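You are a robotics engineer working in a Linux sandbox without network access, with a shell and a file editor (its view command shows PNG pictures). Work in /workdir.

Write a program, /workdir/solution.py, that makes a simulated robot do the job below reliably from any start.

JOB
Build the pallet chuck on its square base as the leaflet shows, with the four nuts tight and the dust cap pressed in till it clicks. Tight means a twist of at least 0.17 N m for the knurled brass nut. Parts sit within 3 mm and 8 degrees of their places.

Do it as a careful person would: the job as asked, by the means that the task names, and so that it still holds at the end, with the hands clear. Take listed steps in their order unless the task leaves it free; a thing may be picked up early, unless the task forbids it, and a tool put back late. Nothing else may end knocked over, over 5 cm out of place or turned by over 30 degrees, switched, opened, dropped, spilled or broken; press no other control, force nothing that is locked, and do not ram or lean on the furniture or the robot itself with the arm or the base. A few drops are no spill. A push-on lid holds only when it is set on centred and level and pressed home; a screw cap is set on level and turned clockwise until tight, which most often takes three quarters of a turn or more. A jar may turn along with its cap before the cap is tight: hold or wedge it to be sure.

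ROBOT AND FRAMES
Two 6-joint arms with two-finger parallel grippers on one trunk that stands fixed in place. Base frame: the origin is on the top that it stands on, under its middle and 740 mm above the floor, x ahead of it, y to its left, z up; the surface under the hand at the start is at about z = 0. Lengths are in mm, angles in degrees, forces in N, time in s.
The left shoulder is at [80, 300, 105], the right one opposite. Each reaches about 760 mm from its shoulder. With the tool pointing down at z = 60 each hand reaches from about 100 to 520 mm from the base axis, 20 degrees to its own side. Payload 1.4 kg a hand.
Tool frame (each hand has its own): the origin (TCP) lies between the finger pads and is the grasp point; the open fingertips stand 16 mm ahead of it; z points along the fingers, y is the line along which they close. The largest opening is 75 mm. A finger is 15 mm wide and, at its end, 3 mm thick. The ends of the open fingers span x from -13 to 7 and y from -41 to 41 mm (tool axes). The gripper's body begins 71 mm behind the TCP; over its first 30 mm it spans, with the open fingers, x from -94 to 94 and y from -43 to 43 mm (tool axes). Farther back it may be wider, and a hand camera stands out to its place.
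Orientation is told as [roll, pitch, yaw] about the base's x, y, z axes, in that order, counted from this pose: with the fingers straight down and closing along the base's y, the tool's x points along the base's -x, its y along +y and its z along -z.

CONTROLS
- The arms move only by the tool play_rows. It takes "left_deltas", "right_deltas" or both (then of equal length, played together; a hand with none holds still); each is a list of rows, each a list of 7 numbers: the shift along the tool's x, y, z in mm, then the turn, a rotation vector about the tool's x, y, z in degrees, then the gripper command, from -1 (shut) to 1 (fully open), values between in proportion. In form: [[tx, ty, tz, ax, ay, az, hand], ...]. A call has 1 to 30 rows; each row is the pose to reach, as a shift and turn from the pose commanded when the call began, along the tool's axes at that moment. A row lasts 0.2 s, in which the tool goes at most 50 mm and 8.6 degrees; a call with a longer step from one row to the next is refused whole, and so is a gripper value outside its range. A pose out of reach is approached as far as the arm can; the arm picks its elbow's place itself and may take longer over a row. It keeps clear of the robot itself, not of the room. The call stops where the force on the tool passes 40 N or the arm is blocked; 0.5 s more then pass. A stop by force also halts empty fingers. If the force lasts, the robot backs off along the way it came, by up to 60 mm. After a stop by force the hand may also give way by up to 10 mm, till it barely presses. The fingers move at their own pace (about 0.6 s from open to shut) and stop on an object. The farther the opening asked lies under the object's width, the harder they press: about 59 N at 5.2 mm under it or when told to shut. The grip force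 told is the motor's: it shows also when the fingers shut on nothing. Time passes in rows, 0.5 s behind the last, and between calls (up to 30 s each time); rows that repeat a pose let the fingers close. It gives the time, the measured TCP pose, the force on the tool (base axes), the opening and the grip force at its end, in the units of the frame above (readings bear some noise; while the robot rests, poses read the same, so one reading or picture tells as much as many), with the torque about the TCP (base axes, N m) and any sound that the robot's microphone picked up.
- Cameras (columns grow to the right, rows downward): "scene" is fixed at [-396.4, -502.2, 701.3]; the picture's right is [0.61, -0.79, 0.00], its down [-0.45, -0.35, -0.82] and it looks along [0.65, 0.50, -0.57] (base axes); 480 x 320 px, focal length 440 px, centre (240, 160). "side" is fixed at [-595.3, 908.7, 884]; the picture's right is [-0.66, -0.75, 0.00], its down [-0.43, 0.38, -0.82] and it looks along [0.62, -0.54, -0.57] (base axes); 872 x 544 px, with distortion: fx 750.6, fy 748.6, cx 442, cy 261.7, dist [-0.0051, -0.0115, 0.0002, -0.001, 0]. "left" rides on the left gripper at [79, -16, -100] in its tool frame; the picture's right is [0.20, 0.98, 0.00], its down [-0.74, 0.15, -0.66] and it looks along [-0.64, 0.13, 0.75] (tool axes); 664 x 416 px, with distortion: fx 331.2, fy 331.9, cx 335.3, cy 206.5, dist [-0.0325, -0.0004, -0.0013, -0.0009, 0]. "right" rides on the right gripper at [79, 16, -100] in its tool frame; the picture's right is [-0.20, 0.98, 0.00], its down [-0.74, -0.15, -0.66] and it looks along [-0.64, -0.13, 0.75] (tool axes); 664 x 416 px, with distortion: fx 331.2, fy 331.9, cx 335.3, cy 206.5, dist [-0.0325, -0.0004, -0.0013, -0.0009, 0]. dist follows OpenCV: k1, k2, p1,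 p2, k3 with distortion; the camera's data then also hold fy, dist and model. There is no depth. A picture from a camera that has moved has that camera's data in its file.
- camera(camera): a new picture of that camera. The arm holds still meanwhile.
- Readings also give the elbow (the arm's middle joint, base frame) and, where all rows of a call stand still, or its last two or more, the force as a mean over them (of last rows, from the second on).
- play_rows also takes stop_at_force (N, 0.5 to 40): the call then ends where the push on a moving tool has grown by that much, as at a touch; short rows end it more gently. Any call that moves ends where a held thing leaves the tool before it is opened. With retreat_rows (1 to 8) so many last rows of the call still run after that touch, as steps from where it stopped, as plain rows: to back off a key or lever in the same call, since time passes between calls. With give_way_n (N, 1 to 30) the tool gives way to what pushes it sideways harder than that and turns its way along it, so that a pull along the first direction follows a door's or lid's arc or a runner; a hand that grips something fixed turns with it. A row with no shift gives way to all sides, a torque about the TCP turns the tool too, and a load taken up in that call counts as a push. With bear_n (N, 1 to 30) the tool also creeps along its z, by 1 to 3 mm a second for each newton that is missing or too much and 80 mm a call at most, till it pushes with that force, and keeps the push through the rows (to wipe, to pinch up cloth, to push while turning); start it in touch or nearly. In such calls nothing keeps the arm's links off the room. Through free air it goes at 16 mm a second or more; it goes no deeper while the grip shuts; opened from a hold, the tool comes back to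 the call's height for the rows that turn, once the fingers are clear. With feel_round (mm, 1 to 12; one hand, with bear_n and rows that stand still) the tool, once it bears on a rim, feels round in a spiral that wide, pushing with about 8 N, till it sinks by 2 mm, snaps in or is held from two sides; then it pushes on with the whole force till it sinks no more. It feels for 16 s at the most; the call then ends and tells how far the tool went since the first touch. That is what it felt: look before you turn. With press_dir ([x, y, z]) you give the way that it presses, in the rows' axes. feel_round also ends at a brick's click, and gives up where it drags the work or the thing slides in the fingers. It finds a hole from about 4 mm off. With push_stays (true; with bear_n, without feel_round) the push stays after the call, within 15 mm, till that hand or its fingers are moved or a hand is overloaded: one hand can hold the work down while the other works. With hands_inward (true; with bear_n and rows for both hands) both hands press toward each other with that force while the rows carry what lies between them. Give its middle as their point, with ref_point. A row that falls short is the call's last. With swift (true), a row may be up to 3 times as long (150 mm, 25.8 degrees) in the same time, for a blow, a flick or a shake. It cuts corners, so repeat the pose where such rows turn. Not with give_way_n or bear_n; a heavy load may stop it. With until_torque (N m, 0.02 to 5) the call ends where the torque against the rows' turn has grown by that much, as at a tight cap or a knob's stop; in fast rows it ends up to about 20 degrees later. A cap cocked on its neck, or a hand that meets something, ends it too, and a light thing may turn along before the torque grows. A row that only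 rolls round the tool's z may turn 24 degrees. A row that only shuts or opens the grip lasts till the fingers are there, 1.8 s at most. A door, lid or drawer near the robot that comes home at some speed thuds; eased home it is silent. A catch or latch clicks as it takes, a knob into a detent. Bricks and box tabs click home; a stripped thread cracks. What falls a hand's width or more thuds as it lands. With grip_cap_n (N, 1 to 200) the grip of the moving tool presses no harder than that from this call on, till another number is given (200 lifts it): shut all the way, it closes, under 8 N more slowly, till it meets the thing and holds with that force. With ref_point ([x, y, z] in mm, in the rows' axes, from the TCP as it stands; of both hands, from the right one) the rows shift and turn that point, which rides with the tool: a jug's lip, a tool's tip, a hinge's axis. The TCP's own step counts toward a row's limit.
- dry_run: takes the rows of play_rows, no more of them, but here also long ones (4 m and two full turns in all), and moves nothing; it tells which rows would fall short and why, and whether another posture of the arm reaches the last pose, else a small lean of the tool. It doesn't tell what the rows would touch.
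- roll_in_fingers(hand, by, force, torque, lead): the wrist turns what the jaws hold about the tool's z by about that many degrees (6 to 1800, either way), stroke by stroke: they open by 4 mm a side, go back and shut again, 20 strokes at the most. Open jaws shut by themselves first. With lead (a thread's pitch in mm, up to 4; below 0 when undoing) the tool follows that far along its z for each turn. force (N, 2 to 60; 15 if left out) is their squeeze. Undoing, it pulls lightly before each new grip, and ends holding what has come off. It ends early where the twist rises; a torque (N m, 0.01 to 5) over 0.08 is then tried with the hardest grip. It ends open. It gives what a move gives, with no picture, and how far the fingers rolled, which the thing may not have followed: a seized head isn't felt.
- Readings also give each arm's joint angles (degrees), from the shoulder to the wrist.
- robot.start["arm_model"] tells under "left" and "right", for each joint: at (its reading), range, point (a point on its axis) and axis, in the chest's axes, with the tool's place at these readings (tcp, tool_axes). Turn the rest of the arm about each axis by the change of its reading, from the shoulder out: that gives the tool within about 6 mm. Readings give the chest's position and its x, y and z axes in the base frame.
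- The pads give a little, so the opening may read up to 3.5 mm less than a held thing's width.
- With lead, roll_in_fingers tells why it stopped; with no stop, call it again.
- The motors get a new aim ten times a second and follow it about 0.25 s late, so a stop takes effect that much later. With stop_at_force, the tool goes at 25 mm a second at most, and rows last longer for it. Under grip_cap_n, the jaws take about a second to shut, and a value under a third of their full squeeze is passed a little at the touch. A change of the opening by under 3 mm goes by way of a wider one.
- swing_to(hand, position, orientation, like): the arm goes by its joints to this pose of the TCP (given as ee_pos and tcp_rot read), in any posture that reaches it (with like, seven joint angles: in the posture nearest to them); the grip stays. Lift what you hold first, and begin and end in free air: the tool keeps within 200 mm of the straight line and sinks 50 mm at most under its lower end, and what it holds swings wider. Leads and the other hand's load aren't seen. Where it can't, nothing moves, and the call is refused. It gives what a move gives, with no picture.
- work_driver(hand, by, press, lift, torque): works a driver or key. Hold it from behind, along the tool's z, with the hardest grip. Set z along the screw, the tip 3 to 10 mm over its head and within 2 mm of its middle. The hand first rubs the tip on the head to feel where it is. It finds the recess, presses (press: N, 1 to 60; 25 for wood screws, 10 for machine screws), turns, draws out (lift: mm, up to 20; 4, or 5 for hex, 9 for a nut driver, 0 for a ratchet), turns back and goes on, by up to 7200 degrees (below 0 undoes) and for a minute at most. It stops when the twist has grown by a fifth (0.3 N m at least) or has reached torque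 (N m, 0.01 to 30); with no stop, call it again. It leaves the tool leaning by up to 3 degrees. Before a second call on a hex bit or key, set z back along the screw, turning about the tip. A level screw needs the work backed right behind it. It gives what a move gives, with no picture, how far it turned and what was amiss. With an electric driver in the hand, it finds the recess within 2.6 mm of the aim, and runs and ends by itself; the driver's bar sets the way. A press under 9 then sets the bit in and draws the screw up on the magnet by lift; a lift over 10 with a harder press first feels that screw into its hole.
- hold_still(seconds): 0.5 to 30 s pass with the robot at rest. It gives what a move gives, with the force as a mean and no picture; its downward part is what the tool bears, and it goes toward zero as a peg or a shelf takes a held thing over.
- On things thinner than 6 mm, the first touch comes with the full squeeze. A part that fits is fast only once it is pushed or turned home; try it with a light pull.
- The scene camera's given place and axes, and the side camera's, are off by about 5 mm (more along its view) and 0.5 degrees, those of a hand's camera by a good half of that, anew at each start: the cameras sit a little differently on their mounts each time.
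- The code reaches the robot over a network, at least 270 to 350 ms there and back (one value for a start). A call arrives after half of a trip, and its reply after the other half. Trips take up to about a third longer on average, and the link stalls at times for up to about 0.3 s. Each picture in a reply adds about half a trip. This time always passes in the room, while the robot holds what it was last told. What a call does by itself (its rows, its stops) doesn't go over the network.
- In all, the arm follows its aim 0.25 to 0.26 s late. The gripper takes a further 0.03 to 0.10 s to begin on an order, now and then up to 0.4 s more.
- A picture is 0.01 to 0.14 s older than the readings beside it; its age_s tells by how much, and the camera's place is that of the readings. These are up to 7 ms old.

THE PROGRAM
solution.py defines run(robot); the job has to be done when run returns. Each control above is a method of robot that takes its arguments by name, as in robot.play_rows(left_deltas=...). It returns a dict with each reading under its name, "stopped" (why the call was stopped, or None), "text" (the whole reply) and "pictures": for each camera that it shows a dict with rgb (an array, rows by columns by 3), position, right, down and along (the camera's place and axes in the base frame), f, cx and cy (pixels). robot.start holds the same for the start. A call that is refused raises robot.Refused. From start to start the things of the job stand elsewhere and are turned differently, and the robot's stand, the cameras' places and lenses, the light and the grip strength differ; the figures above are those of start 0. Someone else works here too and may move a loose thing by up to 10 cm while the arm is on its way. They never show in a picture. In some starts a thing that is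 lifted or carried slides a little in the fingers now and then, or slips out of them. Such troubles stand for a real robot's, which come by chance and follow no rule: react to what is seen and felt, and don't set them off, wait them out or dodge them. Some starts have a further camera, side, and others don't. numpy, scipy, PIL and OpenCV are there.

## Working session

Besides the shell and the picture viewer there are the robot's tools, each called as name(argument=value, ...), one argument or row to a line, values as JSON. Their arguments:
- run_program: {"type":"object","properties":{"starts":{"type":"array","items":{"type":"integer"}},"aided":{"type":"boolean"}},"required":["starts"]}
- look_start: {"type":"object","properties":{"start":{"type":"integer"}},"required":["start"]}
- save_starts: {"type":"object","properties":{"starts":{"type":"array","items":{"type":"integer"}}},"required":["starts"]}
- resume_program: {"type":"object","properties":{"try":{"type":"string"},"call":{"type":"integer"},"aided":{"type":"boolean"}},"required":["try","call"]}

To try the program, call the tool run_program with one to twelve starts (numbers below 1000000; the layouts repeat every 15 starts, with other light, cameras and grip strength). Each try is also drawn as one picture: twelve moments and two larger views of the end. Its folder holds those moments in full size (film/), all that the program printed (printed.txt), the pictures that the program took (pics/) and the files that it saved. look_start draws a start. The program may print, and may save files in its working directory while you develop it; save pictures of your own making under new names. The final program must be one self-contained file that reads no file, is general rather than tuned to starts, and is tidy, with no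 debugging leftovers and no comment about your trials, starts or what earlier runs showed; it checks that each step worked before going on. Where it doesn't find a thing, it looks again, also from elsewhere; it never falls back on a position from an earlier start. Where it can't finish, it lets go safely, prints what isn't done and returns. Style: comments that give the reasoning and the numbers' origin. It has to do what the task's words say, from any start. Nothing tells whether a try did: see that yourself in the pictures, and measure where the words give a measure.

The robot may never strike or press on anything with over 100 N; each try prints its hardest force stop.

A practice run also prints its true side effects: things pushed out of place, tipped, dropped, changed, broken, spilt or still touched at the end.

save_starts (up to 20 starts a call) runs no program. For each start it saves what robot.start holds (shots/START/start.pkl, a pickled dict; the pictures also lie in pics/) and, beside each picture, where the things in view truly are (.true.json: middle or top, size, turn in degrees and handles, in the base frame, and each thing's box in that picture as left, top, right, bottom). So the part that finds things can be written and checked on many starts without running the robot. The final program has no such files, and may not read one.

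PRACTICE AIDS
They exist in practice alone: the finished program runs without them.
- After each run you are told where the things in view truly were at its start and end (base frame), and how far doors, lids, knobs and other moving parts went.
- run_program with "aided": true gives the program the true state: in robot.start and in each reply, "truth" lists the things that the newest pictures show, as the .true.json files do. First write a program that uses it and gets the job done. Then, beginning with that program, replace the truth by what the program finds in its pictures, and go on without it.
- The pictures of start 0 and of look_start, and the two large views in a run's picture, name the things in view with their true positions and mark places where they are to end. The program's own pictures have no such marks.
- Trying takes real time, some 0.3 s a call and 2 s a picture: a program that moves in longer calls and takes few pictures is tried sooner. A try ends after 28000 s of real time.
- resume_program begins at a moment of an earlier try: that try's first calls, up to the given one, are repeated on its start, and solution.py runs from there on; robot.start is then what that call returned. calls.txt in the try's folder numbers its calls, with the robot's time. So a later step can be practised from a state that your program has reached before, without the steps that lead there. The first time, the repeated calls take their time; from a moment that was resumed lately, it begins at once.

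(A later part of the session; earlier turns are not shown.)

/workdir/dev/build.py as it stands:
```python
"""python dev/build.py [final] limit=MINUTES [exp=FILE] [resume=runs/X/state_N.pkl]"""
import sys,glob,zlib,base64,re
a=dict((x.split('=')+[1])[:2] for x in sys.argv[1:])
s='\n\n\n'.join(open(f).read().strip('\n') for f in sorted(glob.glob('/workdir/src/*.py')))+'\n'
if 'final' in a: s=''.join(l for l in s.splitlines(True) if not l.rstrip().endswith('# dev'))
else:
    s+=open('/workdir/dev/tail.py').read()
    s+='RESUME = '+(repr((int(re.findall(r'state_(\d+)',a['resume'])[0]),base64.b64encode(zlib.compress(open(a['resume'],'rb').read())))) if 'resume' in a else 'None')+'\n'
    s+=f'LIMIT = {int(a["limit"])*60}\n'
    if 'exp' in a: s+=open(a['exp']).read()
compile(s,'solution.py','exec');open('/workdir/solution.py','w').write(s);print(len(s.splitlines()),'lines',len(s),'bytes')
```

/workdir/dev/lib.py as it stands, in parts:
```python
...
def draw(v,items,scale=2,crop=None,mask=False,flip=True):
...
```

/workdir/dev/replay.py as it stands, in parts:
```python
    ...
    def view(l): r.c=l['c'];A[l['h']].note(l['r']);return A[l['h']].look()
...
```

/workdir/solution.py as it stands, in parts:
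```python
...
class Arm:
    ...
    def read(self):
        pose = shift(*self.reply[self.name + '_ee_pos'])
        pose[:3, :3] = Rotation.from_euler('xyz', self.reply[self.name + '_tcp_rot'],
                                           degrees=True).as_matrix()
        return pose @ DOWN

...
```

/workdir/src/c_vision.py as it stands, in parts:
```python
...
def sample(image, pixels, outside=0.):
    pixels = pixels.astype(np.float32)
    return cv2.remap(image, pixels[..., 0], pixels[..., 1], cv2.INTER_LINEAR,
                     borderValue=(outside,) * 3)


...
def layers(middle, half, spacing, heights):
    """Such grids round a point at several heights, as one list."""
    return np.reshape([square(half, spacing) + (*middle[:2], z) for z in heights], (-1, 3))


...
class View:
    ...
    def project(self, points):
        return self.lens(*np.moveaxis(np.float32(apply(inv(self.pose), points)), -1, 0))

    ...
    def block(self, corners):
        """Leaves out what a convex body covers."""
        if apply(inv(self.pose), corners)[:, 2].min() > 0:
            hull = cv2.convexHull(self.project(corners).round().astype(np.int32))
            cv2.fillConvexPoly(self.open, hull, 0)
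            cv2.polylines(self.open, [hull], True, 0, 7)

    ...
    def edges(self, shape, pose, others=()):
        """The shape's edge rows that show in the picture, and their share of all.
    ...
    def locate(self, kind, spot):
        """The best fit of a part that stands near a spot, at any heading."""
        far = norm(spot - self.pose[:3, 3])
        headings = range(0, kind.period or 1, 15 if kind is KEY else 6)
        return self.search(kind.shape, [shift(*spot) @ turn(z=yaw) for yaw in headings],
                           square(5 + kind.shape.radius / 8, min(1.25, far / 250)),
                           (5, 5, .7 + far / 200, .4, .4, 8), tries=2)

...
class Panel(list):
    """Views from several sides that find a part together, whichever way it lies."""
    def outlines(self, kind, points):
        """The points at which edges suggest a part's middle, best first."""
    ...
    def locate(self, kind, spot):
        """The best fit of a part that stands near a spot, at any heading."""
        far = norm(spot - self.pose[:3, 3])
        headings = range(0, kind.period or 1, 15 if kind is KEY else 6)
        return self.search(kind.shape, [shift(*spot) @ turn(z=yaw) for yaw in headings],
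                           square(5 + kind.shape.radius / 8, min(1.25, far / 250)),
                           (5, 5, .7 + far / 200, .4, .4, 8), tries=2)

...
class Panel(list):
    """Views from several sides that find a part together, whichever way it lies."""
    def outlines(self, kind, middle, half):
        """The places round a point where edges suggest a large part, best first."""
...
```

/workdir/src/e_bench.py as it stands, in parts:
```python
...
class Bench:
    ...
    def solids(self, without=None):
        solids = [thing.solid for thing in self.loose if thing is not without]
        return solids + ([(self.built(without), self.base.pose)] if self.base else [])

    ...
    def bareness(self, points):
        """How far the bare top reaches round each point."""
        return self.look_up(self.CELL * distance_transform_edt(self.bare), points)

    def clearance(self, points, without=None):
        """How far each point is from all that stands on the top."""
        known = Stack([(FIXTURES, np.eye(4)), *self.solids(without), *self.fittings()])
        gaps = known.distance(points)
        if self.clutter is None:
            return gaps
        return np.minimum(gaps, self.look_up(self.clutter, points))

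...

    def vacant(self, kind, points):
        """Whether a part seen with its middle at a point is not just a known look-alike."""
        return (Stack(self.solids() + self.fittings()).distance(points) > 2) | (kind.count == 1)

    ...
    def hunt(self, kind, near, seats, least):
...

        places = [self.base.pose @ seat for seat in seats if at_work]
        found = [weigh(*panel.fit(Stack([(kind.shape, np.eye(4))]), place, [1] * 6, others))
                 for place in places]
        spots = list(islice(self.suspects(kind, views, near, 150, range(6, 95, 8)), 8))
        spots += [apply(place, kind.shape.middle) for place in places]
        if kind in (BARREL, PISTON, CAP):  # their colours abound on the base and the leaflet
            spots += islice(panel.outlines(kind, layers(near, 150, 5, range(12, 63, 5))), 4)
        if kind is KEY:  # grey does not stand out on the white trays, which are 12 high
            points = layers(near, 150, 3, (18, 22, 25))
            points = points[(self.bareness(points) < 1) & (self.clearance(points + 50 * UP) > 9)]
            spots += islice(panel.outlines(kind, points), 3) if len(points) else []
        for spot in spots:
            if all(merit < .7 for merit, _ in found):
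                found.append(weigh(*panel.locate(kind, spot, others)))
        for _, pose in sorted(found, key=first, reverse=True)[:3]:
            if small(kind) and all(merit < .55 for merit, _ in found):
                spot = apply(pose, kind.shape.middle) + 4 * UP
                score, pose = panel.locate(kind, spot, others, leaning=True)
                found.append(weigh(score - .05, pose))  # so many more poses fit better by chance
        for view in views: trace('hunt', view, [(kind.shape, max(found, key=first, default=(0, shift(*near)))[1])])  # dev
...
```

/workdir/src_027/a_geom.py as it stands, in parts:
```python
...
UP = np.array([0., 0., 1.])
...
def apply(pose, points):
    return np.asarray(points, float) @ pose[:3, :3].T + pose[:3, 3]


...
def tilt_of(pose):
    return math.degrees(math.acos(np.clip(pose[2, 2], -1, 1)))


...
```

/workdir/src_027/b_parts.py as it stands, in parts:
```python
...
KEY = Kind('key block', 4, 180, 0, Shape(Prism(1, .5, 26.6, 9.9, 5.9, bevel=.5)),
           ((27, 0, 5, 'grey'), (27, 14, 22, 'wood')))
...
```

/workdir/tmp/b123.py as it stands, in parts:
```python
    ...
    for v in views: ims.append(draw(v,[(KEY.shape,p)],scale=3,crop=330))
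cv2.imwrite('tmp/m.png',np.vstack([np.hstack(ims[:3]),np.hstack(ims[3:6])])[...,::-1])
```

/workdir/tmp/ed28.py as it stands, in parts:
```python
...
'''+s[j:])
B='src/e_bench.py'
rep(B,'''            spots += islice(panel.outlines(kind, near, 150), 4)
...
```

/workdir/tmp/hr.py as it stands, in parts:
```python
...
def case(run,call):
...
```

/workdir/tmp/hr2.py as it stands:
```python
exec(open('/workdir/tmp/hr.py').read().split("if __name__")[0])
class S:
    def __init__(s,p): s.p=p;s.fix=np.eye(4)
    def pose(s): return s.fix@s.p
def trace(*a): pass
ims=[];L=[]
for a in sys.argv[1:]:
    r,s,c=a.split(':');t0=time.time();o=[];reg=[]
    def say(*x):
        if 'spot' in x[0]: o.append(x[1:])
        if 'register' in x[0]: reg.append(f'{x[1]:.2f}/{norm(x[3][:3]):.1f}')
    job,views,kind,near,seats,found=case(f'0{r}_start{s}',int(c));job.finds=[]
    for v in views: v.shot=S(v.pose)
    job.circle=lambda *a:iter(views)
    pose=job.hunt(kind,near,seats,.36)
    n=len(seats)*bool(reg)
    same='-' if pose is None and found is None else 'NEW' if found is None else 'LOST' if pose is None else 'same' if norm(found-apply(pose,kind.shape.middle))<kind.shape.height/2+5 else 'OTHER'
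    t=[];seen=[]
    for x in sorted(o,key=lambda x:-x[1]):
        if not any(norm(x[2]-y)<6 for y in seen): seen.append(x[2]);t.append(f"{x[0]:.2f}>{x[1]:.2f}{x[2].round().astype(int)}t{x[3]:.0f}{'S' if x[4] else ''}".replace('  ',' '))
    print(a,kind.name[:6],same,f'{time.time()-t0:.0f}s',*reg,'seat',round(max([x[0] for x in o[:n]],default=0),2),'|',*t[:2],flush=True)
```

```bash
cd /workdir && grep -n "^class \|    def " src/c_vision.py | tr '\n' ';' | sed 's/  */ /g'; echo; diff <(cat src_027/c_vision.py) src/c_vision.py; ls src; grep -n "def outlines" src/* tmp/hr*.py dev/lib.py
```

```text
19:class Hull:;22: def __init__(self, corners):;25: def hides(self, points, eye):;59:class View:;62: def __init__(self, picture, pose, wood=None):;72: def tints(self, stride=1):;79: def light(self):;84: def grain(self):;88: def colours(self):;99: def directions(image):;105: def tinted(self, kind):;119: def find_wood(tints, known):;133: def project(self, points):;136: def lens(self, x, y, z):;145: def block(self, corners):;152: def block_hand(self, opening):;157: def unblocked(self):;164: def edges(self, shape, pose, others=()):;174: def trace(self, rows, pose):;179: def agreement(self, rows, pose, shifts, grain):;189: def snap(self, rows, pose, reach):;207: def align(self, rows, prior, spread, reaches):;225: def fit(self, shape, pose, spread, others=(), reaches=(3, 2, 2)):;233: def search(self, shape, poses, shifts, spread, others=(), tries=1, reaches=(3, 2, 2)):;247: def likeness(self, bands, points, spacing):;261: def spots(self, kind, middle, half):;272: def locate(self, kind, spot):;280: def detect(self, kind):;292:class Panel(list):;295: def outlines(self, kind, points):;308: def locate(self, kind, spot):;316: def detect(self, kind):;328:class Panel(list):;331: def outlines(self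, kind, middle, half):;340: def locate(self, kind, spot, others, leaning=False):;356: def colouring(self, kind, pose, others):;369: def fit(self, shape, pose, spread, others):;
45a46,50
> def layers(middle, half, spacing, heights):
>     """Such grids round a point at several heights, as one list."""
>     return np.reshape([square(half, spacing) + (*middle[:2], z) for z in heights], (-1, 3))
> 
> 
265a271,306
> 
>     def locate(self, kind, spot):
>         """The best fit of a part that stands near a spot, at any heading."""
>         far = norm(spot - self.pose[:3, 3])
>         headings = range(0, kind.period or 1, 15 if kind is KEY else 6)
>         return self.search(kind.shape, [shift(*spot) @ turn(z=yaw) for yaw in headings],
>                            square(5 + kind.shape.radius / 8, min(1.25, far / 250)),
>                            (5, 5, .7 + far / 200, .4, .4, 8), tries=2)
> 
>     def detect(self, kind):
>         """Every (merit, fit) of what looks like a part of this kind on the top."""
>         found = []
>         middle = np.r_[self.pose[:2, 3] + 170 * unit(self.pose[:2, 2]), kind.rests]
>         for spot, likeness in self.spots(kind, middle, 350):
>             if norm(spot - self.pose[:3, 3]) < 560:  # a spring is 7 pixels wide there
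>                 fit = self.locate(kind, spot)
>                 if fit.score > .4 and fit.shown > .4:
>                     found.append((fit.score * min(1, likeness + .3), fit))
>         return found
> 
> 
> class Panel(list):
>     """Views from several sides that find a part together, whichever way it lies."""
> 
>     def outlines(self, kind, points):
>         """The points at which edges suggest a part's middle, best first."""
>         shape, middle = kind.shape, points.mean(0)
>         poses = shift(*middle) @ lies(kind)
>         scores = np.zeros((len(poses), len(points)))
>         for view in self:
>             grain = cv2.GaussianBlur(view.grain * view.open[..., None], (0, 0), 3)
>             for own, pose in zip(scores, poses):
>                 rows = (shape.edges(apply(inv(pose), view.pose[:3, 3]))[::2] if small(kind)
>                         else shape.rims[shape.rims[:, 6] > .5][::4])
>                 own += view.agreement(rows, pose, points - middle, grain)
>         return best_of(points, scores.max(0), .3, 15 if small(kind) else 30)
a_geom.py
b_parts.py
c_vision.py
d_arm.py
e_bench.py
f_job.py
g_job.py
src/c_vision.py:295:    def outlines(self, kind, points):
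src/c_vision.py:331:    def outlines(self, kind, middle, half):
```

```bash
cd /workdir && export OMP_NUM_THREADS=1 OPENBLAS_NUM_THREADS=1; python - <<'E'
s=open('src/c_vision.py').read()
i=s.index("    def locate(self, kind, spot):",s.index("def outlines(self, kind, points)"));j=s.index("    def locate(self, kind, spot, others")
open('src/c_vision.py','w').write(s[:i]+s[j:])
E
diff src_027/c_vision.py src/c_vision.py | grep -c .; python dev/build.py final && awk 'length>100' solution.py | wc -l; python tmp/hr2.py 27:123:678 27:123:684 27:123:766 27:116:601 27:117:880 27:114:544 25:98:259 27:116:302 27:114:711 25:93:245
```

```text
28
2126 lines 108619 bytes
0
27:123:678 key bl - 16s seat 0 | 0.47>0.27[ 366 -346  22]t89 0.50>0.20[ 299 -143  79]t90
27:123:684 key bl OTHER 18s seat 0 | 0.71>0.51[ 400 -374  23]t89 0.49>0.49[ 521 -229  6]t91
27:123:766 key bl LOST 17s 0.75/0.2 0.78/0.4 0.74/0.2 seat 0.0 | 0.55>0.35[195 -22 58]t91 0.50>0.30[201 -33 54]t26
27:116:601 key bl LOST 16s seat 0 | 0.53>0.23[ 615 -331  41]t89 0.51>0.21[ 361 -264  51]t90
27:117:880 nut LOST 6s seat 0 | 0.60>0.30[ 525 -118  76]t90 0.59>0.29[ 535 -118  68]t90
27:114:544 key bl OTHER 17s 0.58/0.3 0.70/0.4 0.83/0.0 seat 0.18 | 0.60>0.40[ 365 -453  33]t32 0.45>0.37[ 378 -161  80]t89
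25:98:259 barrel same 10s 0.75/0.5 0.75/0.3 0.76/0.6 seat 0.27 | 0.86>0.86[411 199 17]t1 0.11>0.11[315 -27 36]t30
27:116:302 piston same 6s seat 0 | 0.73>0.73[418 20 12]t1
27:114:711 dust c same 7s seat 0 | 0.72>0.72[ 288 -493  12]t1
25:93:245 barrel same 20s seat 0 | 0.86>0.51[531 363 16]t1 0.37>0.17[598 182 62]t34
```

```bash
cd /workdir && export OMP_NUM_THREADS=1 OPENBLAS_NUM_THREADS=1; cat > tmp/b114.py <<'E'
exec(open('/workdir/tmp/hr.py').read().split("if __name__")[0])
ims=[]
job,views,kind,near,seats,found=case('027_start114',544);job.finds=[]
print([(t.kind.name,t.pose[:3,3]) for t in job.loose])
panel=Panel(views);spot=np.array([365,-453,33.])
s,p=panel.locate(KEY,spot+4*UP,job.solids(),True);print(s,apply(p,KEY.shape.middle),tilt_of(p),[round(v.edges(KEY.shape,p)[1],2) for v in views])
for v in views: ims.append(draw(v,[(KEY.shape,p)],scale=3,crop=330))
cv2.imwrite('tmp/m.png',np.hstack(ims)[...,::-1])
E
python tmp/b114.py; python tmp/hr2.py 23:76:1103 23:77:816 25:100:981 25:100:987 25:97:974 25:99:1109 25:99:1115 27:113:880 27:113:886 27:114:538 27:114:623 27:115:742 27:116:578 27:118:931 27:119:793 | cut -c1-150
```

```text
[('dust cap', array([ 229.74, -542.21,    0.  ])), ('key block', array([ 288.33, -434.82,    0.  ]))]
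0.560068258872399 [ 369.9  -452.86   23.64] 30.337482095509944 [1.0, 0.0, 0.0]
23:76:1103 key bl same 7s seat 0 | 0.64>0.64[243 -61 13]t1 0.38>0.30[348 23 94]t88
23:77:816 key bl NEW 12s 0.77/0.8 0.68/1.9 0.69/0.9 seat 0.02 | 0.62>0.62[298 -48  5]t89 0.49>0.14[236 172  7]t94
25:100:981 key bl - 19s seat 0 | 0.56>0.21[ 369 -144  7]t89 0.33>0.13[ 361 -152  33]t84
25:100:987 key bl same 8s seat 0 | 0.62>0.62[ 258 -183  13]t0 0.53>0.33[ 370 -210  17]t90
25:97:974 key bl same 10s seat 0 | 0.67>0.67[ 226 -453  13]t1 0.57>0.27[ 333 -311  52]t89
25:99:1109 key bl NEW 21s 0.63/0.3 0.71/1.0 0.66/0.5 seat 0.13 | 0.66>0.58[ 386 -156  80]t23 0.70>0.50[ 529 -138  28]t89
25:99:1115 key bl NEW 16s seat 0 | 0.55>0.47[ 380 -156  79]t89 0.54>0.34[ 274 -185  52]t88
27:113:880 key bl NEW 16s seat 0 | 0.51>0.51[ 292 -187  12]t88 0.47>0.27[ 369 -238  25]t87
27:113:886 key bl same 12s seat 0 | 0.61>0.61[ 289 -190  12]t92 0.44>0.24[ 369 -304  13]t89
27:114:538 key bl NEW 18s 0.66/0.2 0.79/0.1 0.74/0.1 seat 0.0 | 0.60>0.40[ 537 -135  23]t62 0.57>0.37[ 528 -134  21]t90
27:114:623 key bl - 15s 0.64/0.1 0.74/0.3 0.74/0.1 seat 0.0 | 0.39>0.09[274 -50 40]t43 0.43>-0.07[ 376 -218  35]t91
27:115:742 key bl - 20s 0.69/0.0 0.76/0.2 0.68/0.1 seat 0.0 | 0.44>0.24[234 310 27]t90 0.26>0.18[314 207 26]t88
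27:116:578 key bl same 2s seat 0 | 0.74>0.74[ 515 -500  6]t90
27:118:931 key bl same 12s seat 0 | 0.62>0.62[ 357 -272  12]t89 0.44>0.24[ 404 -292  29]t96
27:119:793 key bl same 16s seat 0 | 0.54>0.54[ 400 -449  13]t1 0.45>0.25[ 522 -201  20]t90
```

View /workdir/tmp/m.png

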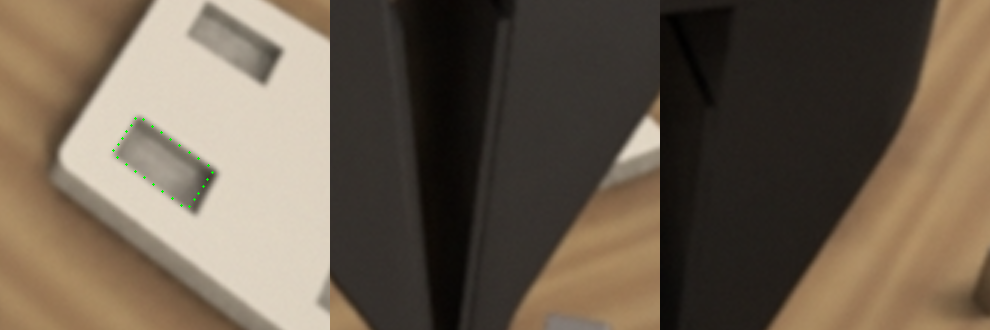

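```bash
cd /workdir && export OMP_NUM_THREADS=1 OPENBLAS_NUM_THREADS=1; python - <<'E'
def rep(f,a,b):
    s=open(f).read();assert s.count(a)==1,(f,a,s.count(a));open(f,'w').write(s.replace(a,b))
B='src/e_bench.py'
rep(B,'''        if kind is KEY:  # grey does not stand out on the white trays, which are 12 high
            points = layers(near, 150, 3, (18, 22, 25))
            points = points[(self.bareness(points) < 1) & (self.clearance(points + 50 * UP) > 9)]
            spots += islice(panel.outlines(kind, points), 3) if len(points) else []
''','''        if kind is KEY:  # grey does not stand out on the white trays
            points = self.over_trays(views, near)
            spots += islice(panel.outlines(kind, points), 3) if len(points) else []
''')
rep(B,'''    def vacant(''','''    def over_trays(self, views, middle):
        """Points just over the trays, which are 12 high, that all the views show: from one
        side alone, a tray's pocket looks like a key block."""
        points = layers(middle, 150, 3, (18, 22, 25))
        shown = np.min([sample(view.open, view.project(points[None]))[0] for view in views], 0)
        low = self.clearance(points + 50 * UP) > 9
        return points[(shown > .9) & low & (self.bareness(points) < 1)]

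    def vacant(''')
E
python tmp/hr2.py 27:123:684 27:114:544 27:114:538 25:99:1109 25:100:981 27:119:793 | cut -c1-150
```

```text
27:123:684 key bl OTHER 19s seat 0 | 0.71>0.51[ 400 -374  23]t89 0.49>0.49[ 521 -229  6]t91
27:114:544 key bl OTHER 15s 0.58/0.3 0.70/0.4 0.83/0.0 seat 0.18 | 0.45>0.37[ 378 -161  80]t89 0.44>0.36[ 380 -154  82]t88
27:114:538 key bl - 14s 0.66/0.2 0.79/0.1 0.74/0.1 seat 0.0 | 0.00>0.00[306 -69  6]t90 0.16>-0.04[317 -78 62]t89
25:99:1109 key bl NEW 11s 0.63/0.3 0.71/1.0 0.66/0.5 seat 0.13 | 0.66>0.58[ 386 -156  80]t23 0.14>-0.06[334 -83 58]t90
25:100:981 key bl - 18s seat 0 | 0.56>0.21[ 369 -144  7]t89 0.33>0.13[ 361 -152  33]t84
27:119:793 key bl same 16s seat 0 | 0.54>0.54[ 400 -449  13]t1 0.45>0.25[ 522 -201  20]t90
```

```bash
cd /workdir && export OMP_NUM_THREADS=1 OPENBLAS_NUM_THREADS=1; for d in runs/026_start*; do stat -c '%y' $d/solution.py $d/printed.txt $d/film.png | cut -c12-16 | tr '\n' ' '; echo -n '| '; done; echo; python dev/build.py limit=100 >/dev/null; python dev/mock.py 2 13 2>&1 | tail -6 | cut -c1-200; python dev/build.py final; awk 'length>100' solution.py | wc -l; python -m pyflakes solution.py 2>&1 | head; grep -n -E "# dev|say\(|trace\('|checkpoint" solution.py | head; diff final_026.py solution.py
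```

```text
11:15 11:50 00:00 | 11:14 11:50 00:00 | 11:14 11:57 00:00 | 11:14 11:49 00:00 | 11:14 11:52 00:00 | 11:14 11:58 00:00 | 11:15 11:56 00:00 | 11:14 11:53 00:00 | 11:14 11:53 00:00 | 11:14 11:59 00:00 | 
           ~~~~~~~~~~~~~~~~~~~~~~~~~~~~~~~~~~~~~~~~~~~~~~~~~~~~~~~^^
    raise self._value
AttributeError: 'V' object has no attribute 'project'
missing []
missing []
2133 lines 108966 bytes
0
python3.13: No module named pyflakes
330a331,335
> def layers(middle, half, spacing, heights):
>     """Such grids round a point at several heights, as one list."""
>     return np.reshape([square(half, spacing) + (*middle[:2], z) for z in heights], (-1, 3))
> 
> 
575,582c580,591
<     def outlines(self, kind, middle, half):
<         """The places round a point where edges suggest a large part, best first."""
<         shifts = np.vstack([square(half, 5).reshape(-1, 3) + z * UP for z in range(12, 63, 5)])
<         rows = kind.shape.rims[kind.shape.rims[:, 6] > .5][::4]
<         grains = [cv2.GaussianBlur(view.grain * view.open[..., None], (0, 0), 3) for view in self]
<         scores = np.max([sum(view.agreement(rows, shift(*middle[:2]) @ lie, shifts, grain)
<                              for view, grain in zip(self, grains)) for lie in lies(kind)], 0)
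<         return best_of(shifts + (*middle[:2], 0), scores, .3, 30)
---
>     def outlines(self, kind, points):
>         """The points at which edges suggest a part's middle, best first."""
>         shape, middle = kind.shape, points.mean(0)
>         poses = shift(*middle) @ lies(kind)
>         scores = np.zeros((len(poses), len(points)))
>         for view in self:
>             grain = cv2.GaussianBlur(view.grain * view.open[..., None], (0, 0), 3)
>             for own, pose in zip(scores, poses):
>                 rows = (shape.edges(apply(inv(pose), view.pose[:3, 3]))[::2] if small(kind)
>                         else shape.rims[shape.rims[:, 6] > .5][::4])
>                 own += view.agreement(rows, pose, points - middle, grain)
>         return best_of(points, scores.max(0), .3, 15 if small(kind) else 30)
1051a1061,1063
>     def fittings(self):
>         return [(shape, self.base.pose) for shape in FITTINGS if self.base]
> 
1062c1074,1075
<         gaps = Stack([(FIXTURES, np.eye(4)), *self.solids(without)]).distance(points)
---
>         known = Stack([(FIXTURES, np.eye(4)), *self.solids(without), *self.fittings()])
>         gaps = known.distance(points)
1084d1096
<         # The leaflet is too tall to pass over; round it, the arm swings drawn in.
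1086,1087c1098,1099
<         for via, z in product(([], [q for q in drawn_in if q is not None]),
<                               range(int(min(*(end[2, 3] for end in ends), 220)), 230, 12)):
---
>         heights = range(int(min(*(end[2, 3] for end in ends), 220)), 230, 12)
>         for detour, z in product(range(4), heights):
1091a1104,1107
>             # The leaflet and the camera pole are too tall to pass over. To get round them, the
>             # arm swings drawn in, or rolls the hand on only one half of the way.
>             late, early = (np.r_[(up[-1] + down[-1])[:5] / 2, leg[-1][5]] for leg in (up, down))
>             via = [q for q in ([], drawn_in, [late], [early])[detour] if q is not None]
1303c1319
<                  + [(shape, base) for shape in FITTINGS if kind is not KEY])
---
>                  + ([] if kind is KEY else self.fittings()))
1323a1340,1347
>     def over_trays(self, views, middle):
>         """Points just over the trays, which are 12 high, that all the views show: from one
>         side alone, a tray's pocket looks like a key block."""
>         points = layers(middle, 150, 3, (18, 22, 25))
>         shown = np.min([sample(view.open, view.project(points[None]))[0] for view in views], 0)
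>         low = self.clearance(points + 50 * UP) > 9
>         return points[(shown > .9) & low & (self.bareness(points) < 1)]
> 
1326,1327c1350
<         known = Stack(self.solids() + [(shape, self.base.pose) for shape in FITTINGS])
<         return (known.distance(points) > 2) | (kind.count == 1)
---
>         return (Stack(self.solids() + self.fittings()).distance(points) > 2) | (kind.count == 1)
1333c1356
<         lowest = kind.shape.lowest(pose)
---
>         lowest, solids = kind.shape.lowest(pose), Stack(self.solids())
1337a1361
>         doubt += .3 * solids.hides(middle + 15 * UP, middle[0] + 500 * UP)[0]  # under the cover
1340,1341c1364,1365
<         # It must lie on something, or else at least lean on something.
<         if Stack(self.solids()).distance(middle * [1, 1, 0] + lowest * UP)[0] < 3 and small(kind):
---
>         # It must lie on something, or at least lean on it. The leaflet is too steep to bear it.
>         if solids.distance(middle * [1, 1, 0] + lowest * UP)[0] < 3 and small(kind):
1343c1367,1368
<         return doubt + (.2 if self.clearance(rims).min() < 4 else .3)
---
>         gaps = self.clearance(rims) if lowest < 25 else solids.distance(rims)
>         return doubt + (.2 if gaps.min() < 4 else .3)
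1375c1400,1403
<             spots += islice(panel.outlines(kind, near, 150), 4)
---
>             spots += islice(panel.outlines(kind, layers(near, 150, 5, range(12, 63, 5))), 4)
>         if kind is KEY:  # grey does not stand out on the white trays
>             points = self.over_trays(views, near)
>             spots += islice(panel.outlines(kind, points), 3) if len(points) else []
1601a1630
>             self.loose.remove(thing)  # it may be no part at all, so other finds get their turn
1758c1787,1792
<         arm.settle(self.over(arm, seat, step.entry + 6), 1, free=True)
---
>         self.hover(arm, seat, step.entry + 6, 1)
> 
>     def hover(self, arm, seat, z, tolerance):
>         """Brings the held part to rest over its seat, where there should be free air."""
>         if arm.settle(self.over(arm, seat, z), tolerance, free=True) > 5:
>             raise Trouble(f'something is in the way of the {arm.held.kind.name}')
1785c1819
<             arm.settle(self.over(arm, aim, step.entry + 2.5), .4, free=True)
---
>             self.hover(arm, aim, step.entry + 2.5, .4)
1883c1917,1919
<             if fit.score > least and fit.shown > .25 and self.sits(kind, fit.pose, seat):
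---
>             # An empty slot has many of a key block's edges, but not its colour.
>             if (fit.score > least and fit.shown > .25 and self.sits(kind, fit.pose, seat)
>                     and Panel([view]).colouring(kind, fit.pose, self.solids(thing)) > .15):
1938a1975
>         self.goal = plan.arm.reach(self.base.pose @ plan.seat @ plan.take)
```

```bash
cd /workdir && export OMP_NUM_THREADS=1 OPENBLAS_NUM_THREADS=1; grep -n "^class V" -B1 -A3 dev/mock.py | cut -c1-160; sed -i 's/^class V\b/Panel.colouring=lambda *a:1.\nclass V/' dev/mock.py; python dev/mock.py 2 13 2>&1 | tail -8 | cut -c1-200; python dev/build.py final; python -c "
import ast;ast.parse(open('solution.py').read());import solution;print('ok')"; sed -n 1,40p solution.py
```

```text
6-def offset(*a): return ''
7:class V:
8-    def __init__(s,arm): s.shot=type('S',(),dict(arm=arm))
9-    def tinted(s,k): return s
10-    def unblocked(s): return s
missing []
13 [334.  12.] [] 490 calls 975 s; cpu 27 seal:l7 ring:l1 ring:l1 ring:r1 ring:r2 ring:l3 ring:l3/8 rrel:l2/8 ston:l15 cage:l6/8 over:r2/8 nut:r1 nut:l1 nut:r2/8 nut:l3/8 Sl21 Sr17 Sl19 Sr20 Sl21 Sr17

missing []
2 [315.  74.] [] 489 calls 922 s; cpu 35 seal:l7 ring:l1 ring:l1 ring:l1 ring:l2 ring:l2 ring:r2/8 rrel:l2/8 ston:l15 cage:l4 over:r4/16 nut:l1 nut:r2/8 nut:l2/8 nut:r26/24@[  76. -181.] Sl21 Sl13 Sl2

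2133 lines 108966 bytes
ok
"""Builds the pallet chuck on its base in the leaflet's order: seal, six springs, barrel,
piston, ball cage, cover, four nuts, four key blocks, dust cap.

The arms' readings are off by centimetres and degrees, while the fits have under a
millimetre of play. So everything rests on the hand cameras: the edges of a solid model of
each part are fitted to the pictures. Those fits calibrate the arms, find the parts, tell
how a part lies in the fingers, steer it to its seat and check that it got there.

Lengths are in mm, angles in degrees, forces in N. A pose is a 4 x 4 matrix.
"""
import cmath
import copy
import math
import re
from collections import namedtuple
from functools import cached_property, lru_cache
from itertools import islice, product
from operator import itemgetter

import cv2
import numpy as np
from scipy.ndimage import distance_transform_edt, map_coordinates
from scipy.spatial import ConvexHull
from scipy.spatial.transform import Rotation

# ------------------------------------------------------------------------------ geometry

UP = np.array([0., 0., 1.])
DOWN = np.diag([-1., 1., -1., 1.])  # the tool at roll = pitch = yaw = 0
norm = np.linalg.norm
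first = itemgetter(0)


def shift(x=0., y=0., z=0.):
    pose = np.eye(4)
    pose[:3, 3] = x, y, z
    return pose


def turn(x=0., y=0., z=0.):
```

```bash
cd /workdir && cp solution.py final_028.py && rm -rf src_028 && cp -r src src_028 && rm -rf __pycache__
```

```text
(no output)
```

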